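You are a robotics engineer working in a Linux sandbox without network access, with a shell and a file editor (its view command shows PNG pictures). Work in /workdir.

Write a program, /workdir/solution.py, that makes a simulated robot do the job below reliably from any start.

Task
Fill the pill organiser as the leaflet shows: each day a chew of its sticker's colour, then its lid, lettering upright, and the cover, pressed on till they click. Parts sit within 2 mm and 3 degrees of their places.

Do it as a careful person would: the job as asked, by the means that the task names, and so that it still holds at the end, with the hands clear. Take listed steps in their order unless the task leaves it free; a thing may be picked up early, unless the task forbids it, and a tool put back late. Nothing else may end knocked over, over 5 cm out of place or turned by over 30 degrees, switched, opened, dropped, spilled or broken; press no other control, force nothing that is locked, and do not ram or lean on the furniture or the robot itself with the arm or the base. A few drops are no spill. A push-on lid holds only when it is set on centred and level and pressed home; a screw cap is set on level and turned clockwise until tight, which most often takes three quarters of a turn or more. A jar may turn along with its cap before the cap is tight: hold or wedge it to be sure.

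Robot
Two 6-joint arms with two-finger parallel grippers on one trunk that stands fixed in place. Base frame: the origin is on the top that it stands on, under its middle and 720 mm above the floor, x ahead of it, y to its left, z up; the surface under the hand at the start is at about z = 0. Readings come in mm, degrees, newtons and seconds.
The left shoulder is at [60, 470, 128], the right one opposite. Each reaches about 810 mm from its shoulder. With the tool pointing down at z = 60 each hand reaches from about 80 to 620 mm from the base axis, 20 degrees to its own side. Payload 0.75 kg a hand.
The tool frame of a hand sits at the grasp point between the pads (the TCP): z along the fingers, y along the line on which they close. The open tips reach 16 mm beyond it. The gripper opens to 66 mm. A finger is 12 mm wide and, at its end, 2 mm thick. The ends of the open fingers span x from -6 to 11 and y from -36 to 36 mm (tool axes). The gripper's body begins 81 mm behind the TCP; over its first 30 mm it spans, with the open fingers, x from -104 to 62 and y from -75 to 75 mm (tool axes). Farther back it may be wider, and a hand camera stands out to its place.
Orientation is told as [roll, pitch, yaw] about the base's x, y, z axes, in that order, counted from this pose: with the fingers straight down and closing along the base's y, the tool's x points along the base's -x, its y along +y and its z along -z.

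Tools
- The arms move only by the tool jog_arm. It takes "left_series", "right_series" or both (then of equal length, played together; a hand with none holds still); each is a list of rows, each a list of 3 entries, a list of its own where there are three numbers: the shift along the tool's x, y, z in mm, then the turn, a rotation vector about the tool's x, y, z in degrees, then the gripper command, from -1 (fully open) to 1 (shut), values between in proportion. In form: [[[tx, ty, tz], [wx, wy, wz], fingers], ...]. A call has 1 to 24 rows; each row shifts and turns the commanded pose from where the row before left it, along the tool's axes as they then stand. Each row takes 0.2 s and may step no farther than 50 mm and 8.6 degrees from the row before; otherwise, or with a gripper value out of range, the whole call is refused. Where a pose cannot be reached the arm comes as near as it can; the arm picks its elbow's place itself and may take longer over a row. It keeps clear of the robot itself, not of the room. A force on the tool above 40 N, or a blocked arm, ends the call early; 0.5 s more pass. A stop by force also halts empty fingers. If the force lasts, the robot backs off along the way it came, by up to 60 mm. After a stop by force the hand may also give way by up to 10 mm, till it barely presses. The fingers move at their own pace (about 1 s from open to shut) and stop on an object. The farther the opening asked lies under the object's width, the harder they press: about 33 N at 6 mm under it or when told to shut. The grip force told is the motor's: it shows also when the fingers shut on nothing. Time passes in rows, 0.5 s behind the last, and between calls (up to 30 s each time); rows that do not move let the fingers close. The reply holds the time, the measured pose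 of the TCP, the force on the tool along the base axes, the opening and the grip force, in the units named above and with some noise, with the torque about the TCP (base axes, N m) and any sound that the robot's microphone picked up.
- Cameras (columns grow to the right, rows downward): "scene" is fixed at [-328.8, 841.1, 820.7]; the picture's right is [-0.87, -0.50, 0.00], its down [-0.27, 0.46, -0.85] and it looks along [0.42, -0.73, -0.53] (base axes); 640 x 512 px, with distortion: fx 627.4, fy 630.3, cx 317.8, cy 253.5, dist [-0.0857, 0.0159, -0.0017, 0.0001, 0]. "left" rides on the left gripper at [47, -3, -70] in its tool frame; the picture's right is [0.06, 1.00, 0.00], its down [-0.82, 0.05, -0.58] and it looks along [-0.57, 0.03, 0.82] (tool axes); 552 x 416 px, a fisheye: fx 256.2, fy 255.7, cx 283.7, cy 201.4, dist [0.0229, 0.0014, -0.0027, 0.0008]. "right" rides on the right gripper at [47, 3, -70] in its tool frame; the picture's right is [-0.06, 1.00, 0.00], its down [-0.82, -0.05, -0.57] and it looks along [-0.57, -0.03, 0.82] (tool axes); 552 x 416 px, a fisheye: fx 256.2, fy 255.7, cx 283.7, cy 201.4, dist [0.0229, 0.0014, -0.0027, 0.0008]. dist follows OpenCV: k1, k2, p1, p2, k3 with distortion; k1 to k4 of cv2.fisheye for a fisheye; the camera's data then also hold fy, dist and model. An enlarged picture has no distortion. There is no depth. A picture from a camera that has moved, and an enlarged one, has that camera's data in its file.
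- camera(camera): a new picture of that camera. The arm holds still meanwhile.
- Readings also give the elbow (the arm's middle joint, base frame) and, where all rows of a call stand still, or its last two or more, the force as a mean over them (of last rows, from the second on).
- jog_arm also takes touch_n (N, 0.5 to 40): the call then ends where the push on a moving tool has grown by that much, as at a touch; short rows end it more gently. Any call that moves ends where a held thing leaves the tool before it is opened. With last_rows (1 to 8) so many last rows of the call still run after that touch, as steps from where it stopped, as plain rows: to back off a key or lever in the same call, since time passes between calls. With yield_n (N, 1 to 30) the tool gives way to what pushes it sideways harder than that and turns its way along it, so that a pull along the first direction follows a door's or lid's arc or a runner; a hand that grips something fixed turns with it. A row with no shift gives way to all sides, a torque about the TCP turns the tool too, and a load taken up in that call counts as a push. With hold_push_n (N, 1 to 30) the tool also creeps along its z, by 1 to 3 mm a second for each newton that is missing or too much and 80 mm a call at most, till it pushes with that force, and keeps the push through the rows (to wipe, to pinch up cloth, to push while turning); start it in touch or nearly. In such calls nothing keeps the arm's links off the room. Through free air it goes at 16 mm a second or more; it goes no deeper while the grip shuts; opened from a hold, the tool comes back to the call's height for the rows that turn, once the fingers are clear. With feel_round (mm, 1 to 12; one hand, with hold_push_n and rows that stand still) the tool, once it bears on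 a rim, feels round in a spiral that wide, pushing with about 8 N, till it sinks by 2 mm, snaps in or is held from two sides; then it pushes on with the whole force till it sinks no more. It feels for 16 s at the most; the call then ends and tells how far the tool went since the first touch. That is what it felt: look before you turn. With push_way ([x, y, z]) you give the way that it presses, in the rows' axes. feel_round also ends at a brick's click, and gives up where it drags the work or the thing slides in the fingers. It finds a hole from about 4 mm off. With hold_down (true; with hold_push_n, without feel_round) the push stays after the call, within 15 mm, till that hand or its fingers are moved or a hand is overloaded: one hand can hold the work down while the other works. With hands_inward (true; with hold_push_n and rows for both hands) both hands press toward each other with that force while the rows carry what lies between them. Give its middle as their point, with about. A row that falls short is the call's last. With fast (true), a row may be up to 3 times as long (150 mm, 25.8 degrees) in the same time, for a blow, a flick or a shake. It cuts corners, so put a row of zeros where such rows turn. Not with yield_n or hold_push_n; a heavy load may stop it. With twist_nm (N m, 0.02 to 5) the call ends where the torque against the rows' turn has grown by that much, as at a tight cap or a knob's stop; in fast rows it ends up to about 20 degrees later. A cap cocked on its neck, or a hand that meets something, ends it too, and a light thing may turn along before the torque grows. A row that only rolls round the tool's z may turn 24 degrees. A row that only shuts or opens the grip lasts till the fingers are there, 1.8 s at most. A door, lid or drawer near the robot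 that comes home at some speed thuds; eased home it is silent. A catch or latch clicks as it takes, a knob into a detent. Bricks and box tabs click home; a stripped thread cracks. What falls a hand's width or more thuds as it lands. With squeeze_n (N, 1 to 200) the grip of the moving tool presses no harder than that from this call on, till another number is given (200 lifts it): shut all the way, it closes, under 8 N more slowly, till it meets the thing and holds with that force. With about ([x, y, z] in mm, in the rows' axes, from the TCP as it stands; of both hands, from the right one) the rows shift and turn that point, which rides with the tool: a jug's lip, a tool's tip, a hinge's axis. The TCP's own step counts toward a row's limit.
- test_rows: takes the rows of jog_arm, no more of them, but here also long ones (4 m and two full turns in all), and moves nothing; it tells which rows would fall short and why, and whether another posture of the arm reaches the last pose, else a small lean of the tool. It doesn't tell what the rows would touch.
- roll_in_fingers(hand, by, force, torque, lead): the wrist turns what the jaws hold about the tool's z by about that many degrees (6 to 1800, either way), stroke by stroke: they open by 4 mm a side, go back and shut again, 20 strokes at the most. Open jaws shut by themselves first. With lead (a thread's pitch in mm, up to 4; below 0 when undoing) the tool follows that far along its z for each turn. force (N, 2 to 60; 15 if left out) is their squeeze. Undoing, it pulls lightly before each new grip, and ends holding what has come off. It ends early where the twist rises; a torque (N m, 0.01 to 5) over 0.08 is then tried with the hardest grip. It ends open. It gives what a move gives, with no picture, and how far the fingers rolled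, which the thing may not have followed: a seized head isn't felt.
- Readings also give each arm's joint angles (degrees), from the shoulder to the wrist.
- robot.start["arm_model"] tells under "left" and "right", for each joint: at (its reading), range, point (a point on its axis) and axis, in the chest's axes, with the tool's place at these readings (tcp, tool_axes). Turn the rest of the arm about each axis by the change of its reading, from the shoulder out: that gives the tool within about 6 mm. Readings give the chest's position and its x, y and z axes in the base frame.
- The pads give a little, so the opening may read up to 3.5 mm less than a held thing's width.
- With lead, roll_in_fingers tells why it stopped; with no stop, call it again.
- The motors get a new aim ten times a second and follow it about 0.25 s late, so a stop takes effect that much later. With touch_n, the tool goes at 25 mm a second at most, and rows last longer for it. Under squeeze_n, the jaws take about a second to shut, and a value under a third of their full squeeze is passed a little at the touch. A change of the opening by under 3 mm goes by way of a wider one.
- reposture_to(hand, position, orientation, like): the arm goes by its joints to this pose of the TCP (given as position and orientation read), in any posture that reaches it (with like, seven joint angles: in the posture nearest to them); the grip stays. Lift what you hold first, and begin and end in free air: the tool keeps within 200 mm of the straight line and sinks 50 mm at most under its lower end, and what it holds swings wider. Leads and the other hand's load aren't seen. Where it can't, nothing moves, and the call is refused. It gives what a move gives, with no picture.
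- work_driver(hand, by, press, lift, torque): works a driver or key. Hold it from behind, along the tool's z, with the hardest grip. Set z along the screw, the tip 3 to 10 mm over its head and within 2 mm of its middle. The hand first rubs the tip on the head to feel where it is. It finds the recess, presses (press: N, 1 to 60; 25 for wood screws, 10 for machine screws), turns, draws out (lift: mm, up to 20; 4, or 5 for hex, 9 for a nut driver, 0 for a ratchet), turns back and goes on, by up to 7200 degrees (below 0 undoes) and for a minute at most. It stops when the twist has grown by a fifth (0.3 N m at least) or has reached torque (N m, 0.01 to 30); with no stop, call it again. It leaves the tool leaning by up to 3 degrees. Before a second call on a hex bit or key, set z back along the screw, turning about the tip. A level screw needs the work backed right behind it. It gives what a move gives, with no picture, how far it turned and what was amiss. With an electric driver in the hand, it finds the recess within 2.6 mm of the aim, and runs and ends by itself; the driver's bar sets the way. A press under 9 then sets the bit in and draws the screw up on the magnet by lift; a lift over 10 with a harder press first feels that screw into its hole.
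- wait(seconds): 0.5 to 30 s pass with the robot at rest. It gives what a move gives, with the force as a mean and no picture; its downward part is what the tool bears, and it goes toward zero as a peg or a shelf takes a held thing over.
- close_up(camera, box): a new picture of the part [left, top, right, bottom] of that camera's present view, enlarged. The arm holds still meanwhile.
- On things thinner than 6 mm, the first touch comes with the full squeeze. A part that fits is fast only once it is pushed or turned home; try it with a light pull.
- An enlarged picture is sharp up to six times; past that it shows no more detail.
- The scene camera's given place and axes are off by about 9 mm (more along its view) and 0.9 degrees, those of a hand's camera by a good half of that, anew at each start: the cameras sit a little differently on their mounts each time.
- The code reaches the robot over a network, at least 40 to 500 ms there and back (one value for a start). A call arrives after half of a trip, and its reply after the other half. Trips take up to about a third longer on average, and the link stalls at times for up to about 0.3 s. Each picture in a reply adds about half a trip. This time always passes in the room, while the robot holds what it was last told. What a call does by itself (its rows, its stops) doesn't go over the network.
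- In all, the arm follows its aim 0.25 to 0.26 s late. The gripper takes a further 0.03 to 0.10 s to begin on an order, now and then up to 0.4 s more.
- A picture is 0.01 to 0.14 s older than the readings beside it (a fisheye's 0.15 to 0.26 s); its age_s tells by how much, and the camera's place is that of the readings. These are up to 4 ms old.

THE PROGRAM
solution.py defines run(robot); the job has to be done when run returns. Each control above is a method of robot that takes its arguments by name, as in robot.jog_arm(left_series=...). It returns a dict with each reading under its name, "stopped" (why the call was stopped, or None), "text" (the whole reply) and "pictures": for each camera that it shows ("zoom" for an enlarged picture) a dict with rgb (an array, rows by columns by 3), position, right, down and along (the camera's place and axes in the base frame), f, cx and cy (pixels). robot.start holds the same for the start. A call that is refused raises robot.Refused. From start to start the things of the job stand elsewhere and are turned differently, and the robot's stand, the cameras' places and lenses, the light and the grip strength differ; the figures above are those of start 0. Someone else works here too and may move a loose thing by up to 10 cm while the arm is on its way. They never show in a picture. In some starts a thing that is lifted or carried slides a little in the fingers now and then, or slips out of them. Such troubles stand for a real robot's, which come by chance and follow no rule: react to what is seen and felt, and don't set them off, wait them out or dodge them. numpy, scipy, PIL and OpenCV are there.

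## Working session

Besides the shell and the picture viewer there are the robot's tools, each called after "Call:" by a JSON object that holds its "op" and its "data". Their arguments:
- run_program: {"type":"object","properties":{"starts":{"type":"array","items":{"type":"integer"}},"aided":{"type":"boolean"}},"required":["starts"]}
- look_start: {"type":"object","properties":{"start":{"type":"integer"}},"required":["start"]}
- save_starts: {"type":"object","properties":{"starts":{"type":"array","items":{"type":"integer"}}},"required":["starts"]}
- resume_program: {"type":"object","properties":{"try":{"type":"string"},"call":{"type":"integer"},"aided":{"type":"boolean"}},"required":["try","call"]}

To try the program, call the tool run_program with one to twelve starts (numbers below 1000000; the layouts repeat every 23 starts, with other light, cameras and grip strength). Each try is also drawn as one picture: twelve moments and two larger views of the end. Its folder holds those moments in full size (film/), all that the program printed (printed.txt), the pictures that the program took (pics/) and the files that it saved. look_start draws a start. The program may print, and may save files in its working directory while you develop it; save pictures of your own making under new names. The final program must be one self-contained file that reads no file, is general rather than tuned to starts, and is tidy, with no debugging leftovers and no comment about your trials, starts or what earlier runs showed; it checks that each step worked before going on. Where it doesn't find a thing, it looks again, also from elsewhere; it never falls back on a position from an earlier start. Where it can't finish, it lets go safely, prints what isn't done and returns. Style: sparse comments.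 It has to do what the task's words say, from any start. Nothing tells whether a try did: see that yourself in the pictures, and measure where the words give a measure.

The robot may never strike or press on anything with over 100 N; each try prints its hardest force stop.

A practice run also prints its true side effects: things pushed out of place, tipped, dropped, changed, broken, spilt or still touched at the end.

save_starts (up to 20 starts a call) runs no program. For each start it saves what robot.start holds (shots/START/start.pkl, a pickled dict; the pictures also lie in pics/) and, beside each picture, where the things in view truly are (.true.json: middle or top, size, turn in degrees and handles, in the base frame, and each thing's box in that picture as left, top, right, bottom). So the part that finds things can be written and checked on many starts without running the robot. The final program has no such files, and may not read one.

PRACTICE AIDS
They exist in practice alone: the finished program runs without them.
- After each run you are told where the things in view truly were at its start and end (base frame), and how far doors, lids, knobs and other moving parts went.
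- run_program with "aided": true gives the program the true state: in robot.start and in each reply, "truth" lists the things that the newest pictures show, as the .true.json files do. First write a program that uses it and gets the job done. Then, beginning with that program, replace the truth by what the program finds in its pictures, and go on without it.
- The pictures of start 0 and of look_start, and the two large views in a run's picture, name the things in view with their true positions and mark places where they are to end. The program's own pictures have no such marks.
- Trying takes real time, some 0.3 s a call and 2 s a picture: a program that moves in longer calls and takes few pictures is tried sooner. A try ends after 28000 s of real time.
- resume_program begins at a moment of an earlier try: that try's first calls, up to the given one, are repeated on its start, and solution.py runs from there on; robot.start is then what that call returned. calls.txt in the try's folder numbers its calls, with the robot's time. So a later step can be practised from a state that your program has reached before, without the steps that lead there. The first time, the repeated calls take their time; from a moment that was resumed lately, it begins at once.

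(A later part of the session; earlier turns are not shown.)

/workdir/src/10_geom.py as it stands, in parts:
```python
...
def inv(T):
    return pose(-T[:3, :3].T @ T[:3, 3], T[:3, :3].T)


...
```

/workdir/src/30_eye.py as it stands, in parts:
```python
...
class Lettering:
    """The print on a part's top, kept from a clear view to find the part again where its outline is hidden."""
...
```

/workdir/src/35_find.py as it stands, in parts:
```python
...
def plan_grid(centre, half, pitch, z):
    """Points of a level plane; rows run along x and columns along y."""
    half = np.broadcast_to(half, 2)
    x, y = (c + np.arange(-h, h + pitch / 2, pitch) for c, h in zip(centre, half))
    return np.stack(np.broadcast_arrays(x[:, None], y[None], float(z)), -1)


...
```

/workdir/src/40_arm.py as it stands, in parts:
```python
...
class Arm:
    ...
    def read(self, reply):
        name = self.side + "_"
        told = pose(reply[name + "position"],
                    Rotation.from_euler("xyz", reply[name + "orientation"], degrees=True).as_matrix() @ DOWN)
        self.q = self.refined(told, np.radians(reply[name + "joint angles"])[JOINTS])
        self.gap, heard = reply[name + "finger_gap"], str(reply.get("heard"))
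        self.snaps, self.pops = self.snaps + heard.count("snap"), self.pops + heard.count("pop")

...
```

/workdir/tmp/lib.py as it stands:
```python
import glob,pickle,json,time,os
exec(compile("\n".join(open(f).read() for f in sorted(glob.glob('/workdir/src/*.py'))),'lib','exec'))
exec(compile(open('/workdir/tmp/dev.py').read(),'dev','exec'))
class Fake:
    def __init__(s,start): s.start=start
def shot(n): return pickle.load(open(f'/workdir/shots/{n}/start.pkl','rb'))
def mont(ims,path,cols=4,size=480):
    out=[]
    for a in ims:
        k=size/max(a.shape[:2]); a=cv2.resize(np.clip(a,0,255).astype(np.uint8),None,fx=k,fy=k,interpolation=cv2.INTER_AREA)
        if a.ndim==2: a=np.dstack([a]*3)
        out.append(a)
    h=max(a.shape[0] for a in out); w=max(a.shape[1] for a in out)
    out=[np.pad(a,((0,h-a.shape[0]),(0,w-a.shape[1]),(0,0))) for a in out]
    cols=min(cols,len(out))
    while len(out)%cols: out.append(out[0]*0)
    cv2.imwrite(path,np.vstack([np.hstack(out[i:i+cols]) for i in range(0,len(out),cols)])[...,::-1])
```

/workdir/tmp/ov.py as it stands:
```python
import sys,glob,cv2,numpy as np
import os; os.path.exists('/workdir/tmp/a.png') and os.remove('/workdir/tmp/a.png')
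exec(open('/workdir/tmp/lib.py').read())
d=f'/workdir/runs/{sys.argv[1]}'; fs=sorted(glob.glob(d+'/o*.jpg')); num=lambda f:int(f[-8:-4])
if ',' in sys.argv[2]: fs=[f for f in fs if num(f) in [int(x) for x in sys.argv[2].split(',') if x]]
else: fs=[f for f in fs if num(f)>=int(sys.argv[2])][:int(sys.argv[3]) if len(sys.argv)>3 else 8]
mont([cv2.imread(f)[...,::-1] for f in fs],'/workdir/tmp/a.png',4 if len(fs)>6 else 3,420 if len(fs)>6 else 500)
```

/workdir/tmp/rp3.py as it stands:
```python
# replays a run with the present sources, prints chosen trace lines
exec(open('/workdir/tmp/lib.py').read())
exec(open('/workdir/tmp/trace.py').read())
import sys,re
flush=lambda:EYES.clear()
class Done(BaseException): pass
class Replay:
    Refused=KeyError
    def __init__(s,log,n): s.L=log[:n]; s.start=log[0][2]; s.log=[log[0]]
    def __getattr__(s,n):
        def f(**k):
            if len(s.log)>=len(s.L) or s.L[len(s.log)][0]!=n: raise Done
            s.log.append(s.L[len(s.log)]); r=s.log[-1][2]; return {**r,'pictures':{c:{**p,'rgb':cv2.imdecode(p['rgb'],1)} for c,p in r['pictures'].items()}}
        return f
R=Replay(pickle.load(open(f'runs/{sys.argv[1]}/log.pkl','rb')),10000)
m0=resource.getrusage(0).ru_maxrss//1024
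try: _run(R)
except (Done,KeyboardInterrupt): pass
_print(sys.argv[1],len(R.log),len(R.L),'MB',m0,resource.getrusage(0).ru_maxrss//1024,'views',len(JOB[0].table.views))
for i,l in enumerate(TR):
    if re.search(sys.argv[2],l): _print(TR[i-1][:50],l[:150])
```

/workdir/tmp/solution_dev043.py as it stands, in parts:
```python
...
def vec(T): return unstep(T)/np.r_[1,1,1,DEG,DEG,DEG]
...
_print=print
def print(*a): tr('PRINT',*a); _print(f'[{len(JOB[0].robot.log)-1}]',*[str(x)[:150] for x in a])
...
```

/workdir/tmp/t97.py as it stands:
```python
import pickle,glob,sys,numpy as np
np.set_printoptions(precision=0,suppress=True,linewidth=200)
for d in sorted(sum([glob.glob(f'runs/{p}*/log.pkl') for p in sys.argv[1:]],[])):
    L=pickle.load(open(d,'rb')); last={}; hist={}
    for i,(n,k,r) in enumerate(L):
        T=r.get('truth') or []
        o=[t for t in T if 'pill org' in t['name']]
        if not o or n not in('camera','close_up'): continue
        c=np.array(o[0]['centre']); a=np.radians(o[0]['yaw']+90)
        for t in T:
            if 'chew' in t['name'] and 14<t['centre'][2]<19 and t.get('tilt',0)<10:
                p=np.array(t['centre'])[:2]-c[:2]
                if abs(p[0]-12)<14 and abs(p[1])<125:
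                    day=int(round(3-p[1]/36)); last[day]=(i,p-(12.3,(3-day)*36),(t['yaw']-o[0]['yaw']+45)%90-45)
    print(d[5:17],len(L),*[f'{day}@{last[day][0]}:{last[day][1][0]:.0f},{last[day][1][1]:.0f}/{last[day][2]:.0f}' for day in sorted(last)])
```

```bash
cd /workdir && python3 tmp/t97.py 056; grep -h "SNAP False\|PUSHED\|EVENT pop\|EVENT.*thud\|asked" runs/056*/trace.txt | cut -c1-120; python3 - <<'E'
import pickle,glob
for f in sorted(glob.glob('runs/056*/trace.txt')):
    print(f[9:17],sum('EVENT snap' in l for l in open(f)),[l.split('SNAP')[1].split('[')[1].split()[2] for l in open(f) if 'SNAP True' in l])
E
```

```text
056_start101 661 0@650:-0,1/0 1@650:-0,1/0 2@650:-0,0/0 3@650:-0,1/0 4@650:-0,0/0 5@650:-1,0/-1 6@650:-0,1/0
056_start102 561 0@549:-1,-1/1 1@549:-0,-1/1 2@549:-0,1/1 3@549:-0,-1/0 4@549:1,-1/-2 5@549:-0,-1/0 6@549:-0,0/-1
056_start103 698 0@678:-1,0/0 1@678:-0,-1/0 2@678:-0,0/-1 3@678:-0,0/1 4@678:-0,-1/1 5@678:1,0/0 6@678:-0,-1/-1
056_start104 946 0@934:-1,1/1 1@934:1,0/0 2@934:-0,0/-1 3@934:-0,-1/0 4@934:-0,-1/0 5@934:1,0/0 6@934:-0,0/0
056_start105 746 0@731:-0,-1/0 1@731:-0,0/1 2@731:-0,0/0 3@731:-0,0/-1 4@731:-0,0/-1 5@731:-1,0/1 6@731:-0,0/0
056_start106 765 0@751:-0,1/0 1@751:-0,0/-1 2@751:-0,0/0 3@751:-0,0/0 4@751:-0,-1/0 5@751:-0,0/0 6@751:-0,0/0
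056_start107 774 0@761:1,0/1 1@761:-0,0/0 2@761:-0,0/0 3@761:-1,1/0 4@761:-0,0/0 5@761:-0,0/-1 6@761:-0,1/0
056_start108 651 0@638:-1,0/0 1@638:-0,0/0 2@638:-0,1/1 3@638:-1,0/1 4@638:-1,0/1 5@638:-1,0/1 6@638:-0,0/1
056_start109 645 0@632:-0,1/-1 1@632:-0,0/0 2@632:-0,0/0 3@632:-0,0/0 4@632:-0,0/0 5@632:-0,1/-1 6@632:-0,0/-1
056_start110 641 0@630:-0,0/1 1@630:-0,0/0 2@630:-0,0/0 3@630:-0,0/-1 4@630:-0,0/0 5@630:-0,0/0 6@630:-0,0/0
[580]   SNAP False Saturday lid [-1.7  0.2  2.9 -0.2  0.   0.2]
[692]   EVENT snap stopped in row 4 (right hand): the force on the tool changed by as much as was asked; the commanded p
[759]   EVENT snap stopped in row 4 (right hand): the force on the tool changed by as much as was asked; the commanded p
start101 8 ['0.3', '0.5', '0.6', '0.8', '0.4', '1.', '0.4', '-0.8']
start102 8 ['0.7', '0.6', '0.6', '0.2', '0.3', '1.', '0.4', '-1.']
start103 8 ['0.7', '0.2', '0.3', '0.5', '-0.4', '0.4', '0.2', '-3.2']
start104 8 ['-0.', '0.5', '0.4', '0.5', '0.5', '0.5', '0.7', '-1.2']
start105 8 ['0.8', '0.5', '0.2', '0.6', '0.3', '0.7', '1.', '-0.5']
start106 8 ['0.6', '1.', '0.7', '0.9', '0.5', '1.', '0.7', '-0.4']
start107 8 ['0.3', '0.6', '0.5', '0.5', '0.8', '0.3', '0.5', '-1.']
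start108 8 ['0.3', '0.6', '0.4', '0.1', '0.7', '0.3', '0.3', '-0.2']
start109 8 ['0.', '0.', '0.5', '0.8', '0.5', '0.5', '0.2', '-1.']
start110 8 ['0.6', '0.8', '0.8', '0.', '-0.1', '0.7', '1.8', '0.2']
```

```bash
cd /workdir && grep -l "SNAP False" runs/056*/trace.txt; awk -F'[][]' '$2>=205 && $2<=330' runs/056_start104/trace.txt | cut -c1-170 | grep -v "  org\|settle\|to_floor" | head -70
```

```text
runs/056_start101/trace.txt
[208]   letter 0.95 [-0.1 -0.5  0.  -0.1 -0.1 -0.3]
[208]   on seat [-2.6 -1.2  2.7  0.8  2.2 -0.4]
[210]   letter 0.29 [-0.4 -4.4 -0.2 -0.1 -0.2 -0.1]
[210]   measure pink chew 0.57 43 [ 0.2  0.5  0.1  0.1 -0.  -0.3]
[210]   on seat [-0.6  1.8  1.4 -1.8 -0.2 -0.5]
[212]   letter 0.31 [-0.6 -4.9 -0.3 -0.1 -0.2 -0.1]
[212]   measure pink chew 0.77 57 [-0.   0.1  0.   0.2  0.  -0.1]
[212]   on seat [-0.6 -0.9  1.6 -2.3 -0.1 -0.1]
[213]   fingers 20.7 gap 20.5 moved [ 0.1 -0.1 -0.1  0.1 -0.   0. ] elbow 54
[214]   letter 0.39 [-1.6 -5.8  0.1 -0.  -0.1  0.3]
[214]   measure pink chew 0.58 72 [-0.9 -0.7  0.   0.   0.  -3. ]
[214]   seen pink chew 2 [-0.9 -0.7  0.   0.   0.  -3. ] truth [-1.4 -1.  16. ] yaw 0 tilt 0
[216]   letter 0.85 [-1.  -1.  -0.2 -0.   0.2  0.9]
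[216] SEEN pink chew 2 [-1.1 -1.   0.   0.   0.   0.9] truth [-1.4 -1.  16. ] yaw 0 tilt 0
[218]   letter 0.35 [-1.5 -5.9  0.  -0.  -0.1  1.4]
[218]   measure pink chew 0.62 76 [-0.7 -0.5  0.   0.   0.  -0.2]
[218]   seen pink chew 2 [-0.7 -0.5  0.   0.   0.  -0.2] truth [-1.4 -1.  16. ] yaw 0 tilt 0
[233] REACHED IN 19.5
[234]   fingers 0.0 gap 17.5 moved [ 0.   0.1 -0.  -0.  -0.   0. ] elbow 52
[234]   grip pink chew 17.5 [ 0.   0.  -0.1  0.   0.1  0. ]
[240]   letter 0.22 [-0.8 -4.7 -0.4 -0.1 -0.2 -0. ]
[240]   measure pink chew 0.44 31 [-0.6  0.1 -0.3 -0.   0.1  0. ]
[240] PRINT Trying again: the pink chew has shifted in the fingers
[247]   fingers 28.5 gap 28.5 moved [ 0.   0.1 -0.2  0.   0.1 -0. ] elbow 72
[248] PUT DOWN [180. -20.   0.   0.   0.   0.]
[264]   silhouettes 3 0.01
[264] EXAMINE pink chew [183.1 -21.1  12. ] [180.2 -22.7  -0.1  -0.3  -0.4  -0.2] [('calcium chew', [184.0, -20.0, 7.0], 0)]
[264] PLAN pink chew right (np.False_, 0) [180.2 -22.7 179.8] -> [326.5 -56.8   9.   89.6]
[269]   measure pink chew 0.93 116 [-0.5 -0.  -0.4 -0.3 -0.5  0.3]
[271]   measure pink chew 0.98 122 [ 0.2  0.3  0.9 -0.2  0.1  0.1]
[278]   measure pink chew 1.00 124 [-0.2  0.1  0.1 -0.1  0.   0.2]
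[279]   fingers 0.0 gap 17.5 moved [-0.9  0.1 -0.1  0.  -0.2  0.1] elbow 88
[279]   grip pink chew 17.5 [-0.9  0.   0.1  0.   0.5  0. ]
[281]   letter 0.96 [ 0.9  0.1  0.3  0.7  1.1 -0.1]
[281]   on seat [ 1.5 -0.9 34.2  0.6  1.2  0. ]
[283]   letter 0.94 [ 0.1  0.  -0.1 -0.3  0.7  0.6]
[283]   on seat [ 1.4 -0.3  8.6 -0.4  0.7  0.8]
[293]   letter 0.94 [-0.1  0.   0.1 -0.7  0.5  0.1]
[293]   on seat [1.  0.2 1.1 0.6 0.2 0.3]
[295]   letter 0.95 [ 0.1  0.  -0.1 -0.4  0.5 -0.1]
[295]   on seat [-0.9 -2.3  0.7 -0.8  1.5 -0.6]
[302]   letter 0.96 [-0.1 -0.   0.3 -0.3 -0.8 -0.4]
[302]   on seat [-0.3  0.2  0.5  0.  -0.1 -0.4]
[303]   fingers 20.7 gap 20.5 moved [ 0.   0.2 -0.1 -0.   0.  -0.1] elbow 80
[304]   letter 0.93 [ 0.1  0.3 -0.1 -0.1  0.5 -0.8]
[304]   seen pink chew 2 [ 0.1  0.3  0.   0.   0.  -0.8] truth [-0.4 -0.  16. ] yaw -1 tilt 0
[306]   letter 0.98 [-0.1  0.3 -0.4  0.2  0.6 -0.9]
[306] SEEN pink chew 2 [-0.3  0.3  0.   0.   0.  -0.9] truth [-0.4 -0.  16. ] yaw -1 tilt 0
[306] DONE chew 2
[306] PLAN green chew right (np.False_, 0) [ 174.6 -118.9  -55.3] -> [326.2 -92.8   9.   89.6]
[312]   measure green chew 0.99 120 [-0.7  0.8 -0.8  0.  -0.2 -0.1]
[314]   measure green chew 0.99 122 [ 0.6 -0.7  1.  -0.  -0.   0.8]
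[318]   measure green chew 1.00 124 [-0.  -0.2 -0.1 -0.  -0.  -0.3]
[319]   fingers 0.0 gap 17.5 moved [-0.2 -0.1  0.1  0.   0.  -0. ] elbow 113
[319]   grip green chew 17.5 [-0.4  0.  -0.   0.  -0.   0. ]
[322]   letter 0.99 [-0.1  0.1  0.2  0.4 -0.8 -0.2]
[322]   on seat [ 3.4 -2.5 35.3  0.2 -0.9 -0. ]
[324]   letter 0.97 [-0.1  0.   0.3 -0.4  1.2  0. ]
[324]   on seat [ 0.9  1.1  7.5 -0.3  0.9  0.1]
[330]   letter 0.95 [-0.1  0.   0.3  0.9  0.1 -0.5]
[330]   on seat [ 0.9 -0.6  0.9  0.1  1.4 -0.6]
```

```bash
cd /workdir && python3 tmp/ov.py 056_start104 208,210,214,240; grep -n "class Lettering" -A48 src/30_eye.py
```

```text
142:class Lettering:
143-    """The print on a part's top, kept from a clear view to find the part again where its outline is hidden."""
144-
145-    def __init__(self, eye, kind, place):
146-        self.top, self.pitch, self.scale = kind.top, kind.half.min() / 36, 1.0
147-        self.grid = plan_grid((0, 0), np.round(0.68 * kind.half), self.pitch, kind.top)
148-        self.marks = self.read(eye, place, self.grid)
149-        # Light and blur differ between pictures, so any mix of these counts as the same print.
150-        x, y, marks = self.grid[..., 0], self.grid[..., 1], self.marks
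151-        forms = [marks, cv2.GaussianBlur(marks, (0, 0), 1), cv2.GaussianBlur(marks, (0, 0), 2), marks ** 2]
152-        shades = [x ** 0, x, y, x * x, x * y, y * y]
153-        self.shades = np.linalg.qr(np.reshape(shades, (6, -1)).T)[0]
154-        self.forms = np.linalg.qr(np.reshape(shades + forms + [marks * x, marks * y], (12, -1)).T)[0]
155-
156-    def read(self, eye, place, grid):
157-        return sample(eye.rgb, eye.project(apply(place, grid * (self.scale, self.scale, 1)))).min(2)
158-
159-    def match(self, eye, guess, sigma, reach):
160-        wide = plan_grid((0, 0), self.grid[-1, -1, :2] + reach, self.pitch, self.top)
161-        about, starts = pose((0, 0, self.top)), []
162-        for yaw in np.arange(-2, 3) * sigma[5]:
163-            turned = flat(0, 0, 0, yaw)
164-            likeness = cv2.matchTemplate(self.read(eye, guess @ turned, wide), self.marks, cv2.TM_CCOEFF_NORMED)
165-            shift = wide[np.unravel_index(likeness.argmax(), likeness.shape)] - self.grid[0, 0]
166-            starts.append((likeness.max(), unstep(turned @ pose(shift))))
167-        v, prior = max(starts, key=lambda start: start[0])[1], np.diag(1 / np.square(sigma))
168-
169-        def unlike(v):
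170-            found = self.read(eye, guess @ about @ step(v) @ inv(about), self.grid).ravel()
171-            found = unit(found - self.shades @ (found @ self.shades))
172-            return found - self.forms @ (found @ self.forms)
173-
174-        for _ in range(8):
175-            miss = unlike(v)
176-            slope = np.stack([(unlike(v + d) - unlike(v - d)) / (2 * d.max()) for d in np.diag(spread(0.1, 0.6))], 1)
177-            weight = 150 / (miss @ miss + 0.005)
178-            v = v - np.linalg.solve(weight * slope.T @ slope + prior, weight * slope.T @ miss + prior @ v)
179-        return guess @ about @ step(v) @ inv(about), 1 - miss @ miss
180-
181-
```

View /workdir/tmp/a.png

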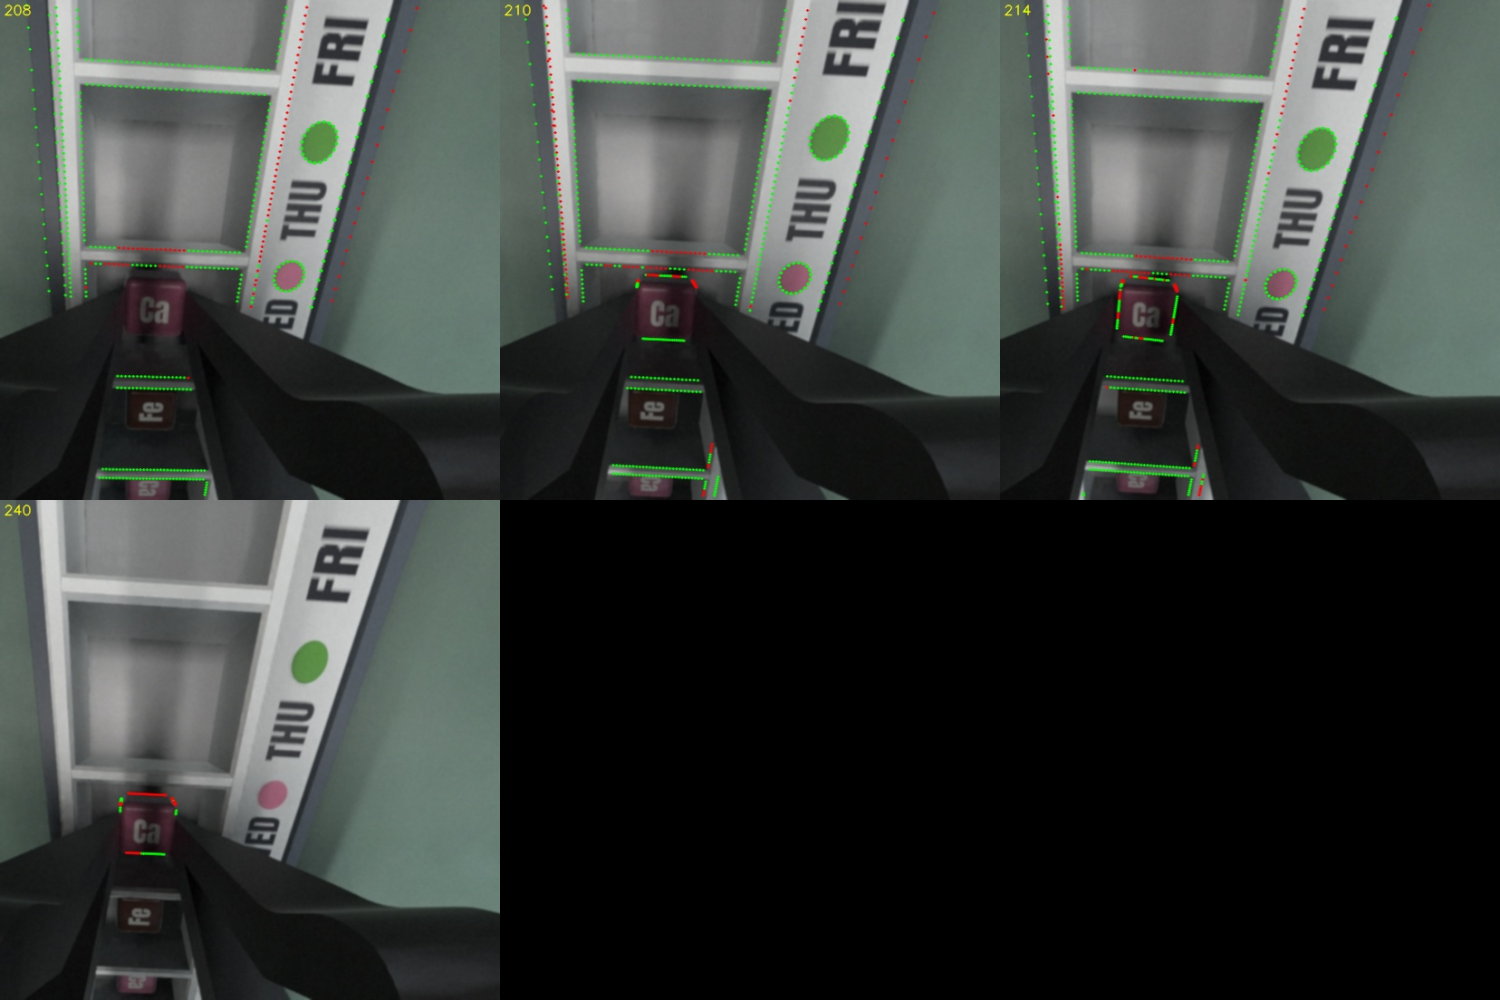

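```bash
cd /workdir && cat > tmp/t98.py <<'E'
src=open('/workdir/tmp/rp3.py').read()
head,tail=src.split('R=Replay(')
exec(head)
_m=Lettering.match; _mt=cv2.matchTemplate; OUT=[]; N=[0]
def hp(a,s): return a-cv2.GaussianBlur(a,(0,0),s)
def match(s,eye,guess,sigma,reach):
    r=_m(s,eye,guess,sigma,reach); n=len(TR)
    res=[]
    for sg in (6,10):
        cv2.matchTemplate=lambda a,b,m:_mt(hp(a,sg),hp(b,sg),m)
        res.append(_m(s,eye,guess,sigma,reach))
    cv2.matchTemplate=_mt; del TR[n:]; N[0]+=1
    d=lambda x:vec(inv(guess)@x[0])[:2]
    if r[1]<0.75 or any(abs(x[1]-r[1])>.04 or np.linalg.norm(d(x)-d(r))>.3 for x in res):
        OUT.append(f'{eye.n} {r[1]:.2f} {d(r)} | '+' | '.join(f'{x[1]:.2f} {d(x)}' for x in res))
        if eye.n==210:
            wide=plan_grid((0,0),s.grid[-1,-1,:2]+reach,s.pitch,s.top); w=s.read(eye,guess,wide)
            nm=lambda a:cv2.resize(cv2.normalize(a,None,0,255,cv2.NORM_MINMAX).astype(np.uint8),(300,300))
            cv2.imwrite('tmp/a.png',np.hstack([nm(s.marks),nm(w),nm(_mt(w,s.marks,cv2.TM_CCOEFF_NORMED)),nm(_mt(hp(w,6),hp(s.marks,6),cv2.TM_CCOEFF_NORMED))]))
    return r
Lettering.match=match
sys.argv.append('XXXX')
exec('R=Replay('+tail)
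_print(N[0],'matches'); _print('\n'.join(OUT))
E
nproc; (time python3 tmp/t98.py 056_start104) 2>&1 | tail -40
```

```text
2
[240] Trying again: the pink chew has shifted in the fingers
[649] Trying again: the Wednesday lid is not where it was
[945] The organiser is filled and closed.
056_start104 946 946 MB 189 957 views 71
88 matches
175 0.68 [-0.   0.1] | 0.68 [-0.   0.1] | 0.68 [-0.   0.1]
177 0.68 [-0.2  0.1] | 0.68 [-0.2  0.1] | 0.68 [-0.2  0.1]
190 0.67 [ 0.5 -0.1] | 0.67 [ 0.5 -0.1] | 0.67 [ 0.5 -0.1]
192 0.70 [-0.1 -0.5] | 0.70 [-0.1 -0.5] | 0.70 [-0.1 -0.5]
200 0.28 [-0.5 -4.5] | 0.66 [-0.   0.1] | 0.66 [-0.   0.1]
210 0.29 [-0.4 -4.4] | 0.71 [-0.1  0.1] | 0.71 [-0.1  0.1]
212 0.31 [-0.5 -4.9] | 0.75 [-0.2 -0.5] | 0.75 [-0.2 -0.5]
214 0.39 [-1.6 -5.8] | 0.75 [-0.9 -0.9] | 0.75 [-0.9 -0.9]
218 0.35 [-1.5 -5.9] | 0.71 [-1.  -0.9] | 0.71 [-1.  -0.9]
240 0.22 [-0.8 -4.7] | 0.69 [-0.3 -0.2] | 0.69 [-0.3 -0.2]

real	2m27.904s
user	2m54.355s
sys	0m1.471s
```

View /workdir/tmp/a.png

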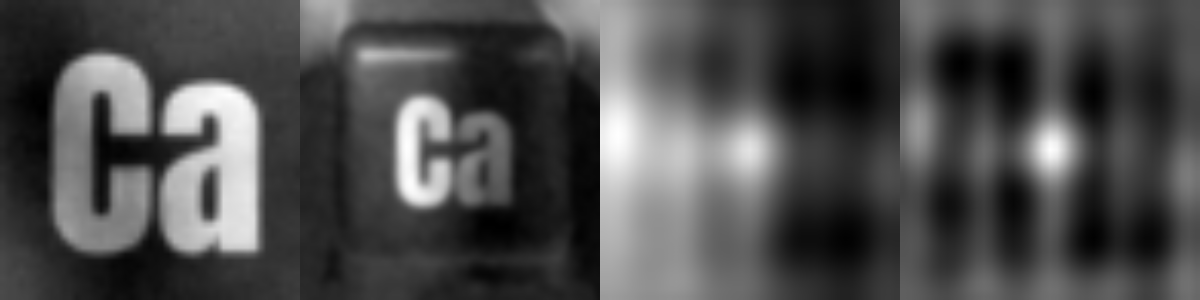

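```bash
cd /workdir && grep -n "class Lettering" -A 110 src/30_eye.py
```

```text
142:class Lettering:
143-    """The print on a part's top, kept from a clear view to find the part again where its outline is hidden."""
144-
145-    def __init__(self, eye, kind, place):
146-        self.top, self.pitch, self.scale = kind.top, kind.half.min() / 36, 1.0
147-        self.grid = plan_grid((0, 0), np.round(0.68 * kind.half), self.pitch, kind.top)
148-        self.marks = self.read(eye, place, self.grid)
149-        # Light and blur differ between pictures, so any mix of these counts as the same print.
150-        x, y, marks = self.grid[..., 0], self.grid[..., 1], self.marks
151-        forms = [marks, cv2.GaussianBlur(marks, (0, 0), 1), cv2.GaussianBlur(marks, (0, 0), 2), marks ** 2]
152-        shades = [x ** 0, x, y, x * x, x * y, y * y]
153-        self.shades = np.linalg.qr(np.reshape(shades, (6, -1)).T)[0]
154-        self.forms = np.linalg.qr(np.reshape(shades + forms + [marks * x, marks * y], (12, -1)).T)[0]
155-
156-    def read(self, eye, place, grid):
157-        return sample(eye.rgb, eye.project(apply(place, grid * (self.scale, self.scale, 1)))).min(2)
158-
159-    def match(self, eye, guess, sigma, reach):
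160-        wide = plan_grid((0, 0), self.grid[-1, -1, :2] + reach, self.pitch, self.top)
161-        about, starts = pose((0, 0, self.top)), []
162-        for yaw in np.arange(-2, 3) * sigma[5]:
163-            turned = flat(0, 0, 0, yaw)
164-            likeness = cv2.matchTemplate(self.read(eye, guess @ turned, wide), self.marks, cv2.TM_CCOEFF_NORMED)
165-            shift = wide[np.unravel_index(likeness.argmax(), likeness.shape)] - self.grid[0, 0]
166-            starts.append((likeness.max(), unstep(turned @ pose(shift))))
167-        v, prior = max(starts, key=lambda start: start[0])[1], np.diag(1 / np.square(sigma))
168-
169-        def unlike(v):
170-            found = self.read(eye, guess @ about @ step(v) @ inv(about), self.grid).ravel()
171-            found = unit(found - self.shades @ (found @ self.shades))
172-            return found - self.forms @ (found @ self.forms)
173-
174-        for _ in range(8):
175-            miss = unlike(v)
176-            slope = np.stack([(unlike(v + d) - unlike(v - d)) / (2 * d.max()) for d in np.diag(spread(0.1, 0.6))], 1)
177-            weight = 150 / (miss @ miss + 0.005)
178-            v = v - np.linalg.solve(weight * slope.T @ slope + prior, weight * slope.T @ miss + prior @ v)
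179-        return guess @ about @ step(v) @ inv(about), 1 - miss @ miss
180-
181-
```

```bash
cd /workdir && cat tmp/t98.py; cat tmp/sub.py; ls runs | tail -20
```

```text
src=open('/workdir/tmp/rp3.py').read()
head,tail=src.split('R=Replay(')
exec(head)
_m=Lettering.match; _mt=cv2.matchTemplate; OUT=[]; N=[0]
def hp(a,s): return a-cv2.GaussianBlur(a,(0,0),s)
def match(s,eye,guess,sigma,reach):
    r=_m(s,eye,guess,sigma,reach); n=len(TR)
    res=[]
    for sg in (6,10):
        cv2.matchTemplate=lambda a,b,m:_mt(hp(a,sg),hp(b,sg),m)
        res.append(_m(s,eye,guess,sigma,reach))
    cv2.matchTemplate=_mt; del TR[n:]; N[0]+=1
    d=lambda x:vec(inv(guess)@x[0])[:2]
    if r[1]<0.75 or any(abs(x[1]-r[1])>.04 or np.linalg.norm(d(x)-d(r))>.3 for x in res):
        OUT.append(f'{eye.n} {r[1]:.2f} {d(r)} | '+' | '.join(f'{x[1]:.2f} {d(x)}' for x in res))
        if eye.n==210:
            wide=plan_grid((0,0),s.grid[-1,-1,:2]+reach,s.pitch,s.top); w=s.read(eye,guess,wide)
            nm=lambda a:cv2.resize(cv2.normalize(a,None,0,255,cv2.NORM_MINMAX).astype(np.uint8),(300,300))
            cv2.imwrite('tmp/a.png',np.hstack([nm(s.marks),nm(w),nm(_mt(w,s.marks,cv2.TM_CCOEFF_NORMED)),nm(_mt(hp(w,6),hp(s.marks,6),cv2.TM_CCOEFF_NORMED))]))
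    return r
Lettering.match=match
sys.argv.append('XXXX')
exec('R=Replay('+tail)
_print(N[0],'matches'); _print('\n'.join(OUT))
def sub(p,*pairs):
    s=open(p).read()
    for a,b in zip(pairs[::2],pairs[1::2]):
        if isinstance(a,tuple): i=s.index(a[0]); s=s[:i]+b+s[s.index(a[1],i):]
        else:
            assert a in s,(p,a); s=s.replace(a,b)
    open(p,'w').write(s)
049_start96
049_start97
049_start98
049_start99
050_start100
051_start100
052_start100
053_start93
054_start93
055_start100
056_start101
056_start102
056_start103
056_start104
056_start105
056_start106
056_start107
056_start108
056_start109
056_start110
```

```bash
cd /workdir && nproc && for s in 101 103 107 109; do (OMP_NUM_THREADS=1 timeout 550 python3 tmp/t98.py 056_start$s > tmp/t98_$s.txt 2>&1 &) ; done; sleep 420; tail -n 30 tmp/t98_*.txt
```

```text
2
==> tmp/t98_101.txt <==
[660] The organiser is filled and closed.
056_start101 661 661 MB 148 823 views 30
57 matches


==> tmp/t98_103.txt <==
[697] The organiser is filled and closed.
056_start103 698 698 MB 159 801 views 29
64 matches
210 0.75 [-0.   0.1] | 0.75 [-0.   0.1] | 0.75 [-0.   0.1]
222 0.74 [0.3 0.1] | 0.74 [0.3 0.1] | 0.74 [0.3 0.1]

==> tmp/t98_107.txt <==
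[773] The organiser is filled and closed.
056_start107 774 774 MB 160 738 views 30
82 matches
61 0.16 [-3.9 -2.3] | 0.66 [0.2 0.2] | 0.66 [0.2 0.2]
63 0.19 [-4.  -2.8] | 0.62 [0.3 0. ] | 0.62 [0.3 0. ]
67 0.13 [-3.7 -2.6] | 0.68 [-0.  -0.2] | 0.68 [-0.  -0.2]
75 0.12 [-3.9 -2.3] | 0.66 [-0.1  0.3] | 0.66 [-0.1  0.3]
77 0.08 [-1.4 -3.5] | 0.66 [-0.  -0.2] | 0.66 [-0.  -0.2]
82 0.10 [-3.9 -2.5] | 0.67 [-0.  0.] | 0.67 [-0.  0.]
84 0.07 [-2.8 -5.4] | 0.66 [-1.  -0.8] | 0.66 [-1.  -0.8]
108 0.12 [-3.9 -2.5] | 0.64 [0.2 0.2] | 0.64 [0.2 0.2]
114 0.07 [-3.9 -3.1] | 0.64 [ 0.  -0.3] | 0.64 [ 0.  -0.3]
116 0.08 [-3.9 -3.2] | 0.64 [ 0.1 -0.6] | 0.64 [ 0.1 -0.6]
118 0.10 [-3.7 -3. ] | 0.63 [-0.  -0.5] | 0.63 [-0.  -0.5]
121 0.10 [-3.9 -3. ] | 0.64 [ 0.  -0.3] | 0.64 [ 0.  -0.3]
123 0.12 [-3.9 -3. ] | 0.64 [ 0.2 -0.4] | 0.64 [ 0.2 -0.4]
125 0.25 [-5.8 -4.3] | 0.66 [-0.3 -0.5] | 0.66 [-0.3 -0.5]
190 0.61 [0.1 0.2] | 0.61 [0.1 0.2] | 0.61 [0.1 0.2]
192 0.61 [0.3 0.1] | 0.61 [0.3 0.1] | 0.61 [0.3 0.1]
195 0.63 [0.1 0.2] | 0.63 [0.1 0.2] | 0.63 [0.1 0.2]
197 0.63 [0.1 0.4] | 0.63 [0.1 0.4] | 0.63 [0.1 0.4]

==> tmp/t98_109.txt <==
[644] The organiser is filled and closed.
056_start109 645 645 MB 145 862 views 30
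56 matches
```

```bash
cd /workdir && cp -r src old/src056 && sed -n 1,141p src/30_eye.py
```

```text
# ---------------------------------------------------------------- pictures

def sample(image, at):
    at = at.astype(np.float32)
    return cv2.remap(image, at[..., 0], at[..., 1], cv2.INTER_LINEAR, borderMode=cv2.BORDER_REPLICATE)


class Eye:
    """A picture with its lens, the camera's place and the solids that block its view."""

    def __init__(self, picture):
        self.rgb = cv2.GaussianBlur(picture["rgb"].astype(np.float32), (0, 0), 0.9)
        self.grey = self.rgb.mean(2)
        self.size = np.array(self.rgb.shape[1::-1])
        self.focal = np.array([picture["f"], picture.get("fy", picture["f"])])
        self.centre = np.array([picture["cx"], picture["cy"]]) - 0.5
        self.model, self.dist = picture.get("model"), picture.get("dist")
        self.place = pose(picture["position"], square_up([picture[k] for k in ("right", "down", "along")]))
        self.blockers = np.zeros((0, 6, 4))

    def project(self, X):
        k = self.dist
        if self.model == "fisheye":
            r = np.hypot(X[..., 0], X[..., 1]) + 1e-9
            t = np.arctan2(r, X[..., 2])
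            t = t * (1 + k[0] * t ** 2 + k[1] * t ** 4 + k[2] * t ** 6 + k[3] * t ** 8)
            return X[..., :2] * (t / r)[..., None] * self.focal + self.centre
        a = X[..., :2] / np.maximum(X[..., 2:], 1e-3)
        if self.model:
            r2 = np.minimum((a ** 2).sum(-1, keepdims=True), 1.5)
            a = a * (1 + k[0] * r2 + k[1] * r2 ** 2)
        return a * self.focal + self.centre

    def shows(self, X, margin=4):
        at = self.project(X)
        inside = (at > margin).all(-1) & (at < self.size - 1 - margin).all(-1)
        return inside & (X[..., 2] > 0.5 * np.linalg.norm(X, axis=-1))

    def colours(self, points):
        X = apply(inv(self.place), np.reshape(points, (-1, 3)))
        at = self.project(X)
        seen = self.shows(X)
        if self.model == "fisheye":
            seen &= np.hypot(*(at - self.centre).T) < 268
        seen[seen] = ~hidden(X[seen], np.zeros(3), self.blockers)
        shape = np.shape(points)[:-1]
        rgb = sample(self.rgb, at.reshape(-1, shape[-1], 2))
        return rgb.reshape(*shape, 3), seen.reshape(shape)

    def tint(self, colour, ground):
        """How far each pixel leans from the ground's hue toward the colour, whatever the shade."""
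        ground = unit(np.asarray(ground, float))
        way = unit(colour - (colour @ ground) * ground)
        lean = self.rgb @ way / (np.linalg.norm(self.rgb, axis=2) + 12)
        return (150 * lean / (unit(colour) @ way) + 40).clip(0, 255).astype(np.float32)

    def haze(self, inside, outside):
        """The mix of colours that best tells the one set of samples from the other."""
        inside, outside = np.log(inside + 10), np.log(outside + 10)
        step_in = np.median(inside, 0) - np.median(outside, 0)
        way = np.linalg.solve(np.cov(inside.T) + np.cov(outside.T) + 0.03 ** 2 * np.eye(3), step_in)
        level = (np.log(cv2.GaussianBlur(self.rgb, (0, 0), 0.8) + 10) - np.median(outside, 0)) @ way
        return (110 * level / (step_in @ way + 1e-9) + 60).clip(0, 255).astype(np.float32)


class Fit:
    """Moves a shape till its edges lie on those of a picture. Poses are in the camera's frame."""

    def __init__(self, eye, shape, guess, sigma, reach, pivot=(0, 0, 0), tint=None, blockers=None):
        self.eye, self.shape, self.pivot, self.tint = eye, shape, np.array(pivot, float), tint
        self.blockers = eye.blockers if blockers is None else blockers
        self.pose, self.info, self.share, self.count, self.score = guess, np.zeros((6, 6)), 0.0, 0, 0
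        self.scale = eye.focal[0] / np.linalg.norm(apply(guess, pivot))
        prior, v, about = np.diag(1 / np.square(sigma)), np.zeros(6), pose(pivot)
        first = int(np.clip(reach * self.scale, 4, 60))
        for stage, span in enumerate([first] + [s for s in (16, 8) if s < 0.7 * first] + [5, 3, 3]):
            edges, seen, normal, weight, shift = self.search(span, stage == 0)
            if (weight > 0).sum() < 8:
                return
            width = max(0.5, 0.15 * span)
            for k in range(6):
                miss, slope = self.misses(edges, seen, normal)
                odd = (miss - shift) / (2 * width) if k == 0 else miss / width
                w = weight / (1 + odd ** 2) ** 2
                self.info = (slope.T * w) @ slope
                v = v + np.linalg.solve(self.info + prior, slope.T @ (w * miss) - prior @ v)
                self.pose = guess @ about @ step(v) @ inv(about)
        self.edges, self.agree = edges, (weight > 0) & (np.abs(miss) < max(1.0, 0.25 * self.scale))
        self.count, self.share = int(self.agree.sum()), np.average(self.agree, weights=edges[:, 10])
        self.score = (self.agree - 0.4) @ edges[:, 10]

    def misses(self, edges, seen, normal):
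        X = apply(self.pose, edges[:, :3])
        at = self.eye.project(X)
        pull = np.stack([((self.eye.project(X + 0.01 * axis) - at) * normal).sum(1) * 100
                         for axis in self.pose[:3, :3].T], 1)
        return ((seen - at) * normal).sum(1), np.c_[pull, np.cross(edges[:, :3] - self.pivot, pull)]

    def search(self, span, coarse):
        eye, R = self.eye, self.pose[:3, :3]
        edges = self.shape(inv(self.pose)[:3, 3])
        X = apply(self.pose, edges[:, :3])
        keep = eye.shows(X) & ~hidden(X, np.zeros(3), self.blockers)
        edges, X = edges[keep], X[keep]
        if len(edges) < 8:
            return edges, None, None, np.zeros(0), None
        at = eye.project(X)
        along = unit(eye.project(X + 0.1 * edges[:, 3:6] @ R.T) - at)
        normal = along[:, ::-1] * [1, -1]
        normal *= np.sign(((eye.project(X + 0.1 * edges[:, 6:9] @ R.T) - at) * normal).sum(1) + 1e-12)[:, None]
        offsets = np.arange(-span - 1, span + 1.1, 0.5)
        across, tinted = at[:, None] + offsets[:, None] * normal[:, None], edges[:, 11] == TINT

        def profile(image):
            return np.mean([sample(image, across + a * along[:, None]) for a in (-1.5, 0, 1.5)], 0)

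        level = np.where(tinted[:, None], profile(self.tint), profile(eye.grey)) if tinted.any() else profile(eye.grey)
        rise = (level[:, 3:-1] - level[:, 1:-3]) * edges[:, 9:10]
        contrast = 4 * rise / (level[:, 4:] + level[:, :-4] + 20)
        if span <= 3 and tinted.any():
            # The tint tells which edge it is, but the step in plain colour tells better where it lies.
            rgb = profile(eye.rgb)[tinted]
            rise[tinted] = change = np.linalg.norm(rgb[:, 3:-1] - rgb[:, 1:-3], axis=2)
            contrast[tinted] = contrast[tinted].max(1, keepdims=True) * change / (change.max(1, keepdims=True) + 1e-6)
        score, offsets, rows = np.sqrt(contrast.clip(0, 0.4)), offsets[2:-2], np.arange(len(edges))
        shift, width = np.zeros(len(edges)), 0.7 * span
        if coarse:
            grid = np.stack(np.meshgrid(*[np.linspace(-span, span, min(2 * span + 1, 49))] * 2), -1).reshape(-1, 2)
            grid = grid[np.hypot(*grid.T) <= span]
            column = np.rint(2 * (grid @ normal.T + span)).astype(int).clip(0, len(offsets) - 1)
            votes = ndimage.gaussian_filter1d(score, 1.5 + 0.1 * span, axis=1)[rows, column] @ edges[:, 10]
            shift, width = normal @ grid[votes.argmax()], 2.5 + 0.15 * span
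        peak = (rise[:, 1:-1] >= rise[:, :-2]) & (rise[:, 1:-1] > rise[:, 2:]) & (contrast[:, 1:-1] > 0.03)
        merit = peak * score[:, 1:-1] * np.exp(-0.5 * ((offsets[1:-1] - shift[:, None]) / width) ** 2)
        best = merit.argmax(1) + 1
        a, b, c = (rise[rows, best + k] for k in (-1, 0, 1))
        found = offsets[best] + (0.25 * (a - c) / np.minimum(a - 2 * b + c, -1e-6)).clip(-0.5, 0.5)
        weight = (merit.max(1) > 0.02) * edges[:, 10] * (contrast[rows, best] / 0.15).clip(0, 1)
        return edges, at + found[:, None] * normal, normal, weight, shift
```

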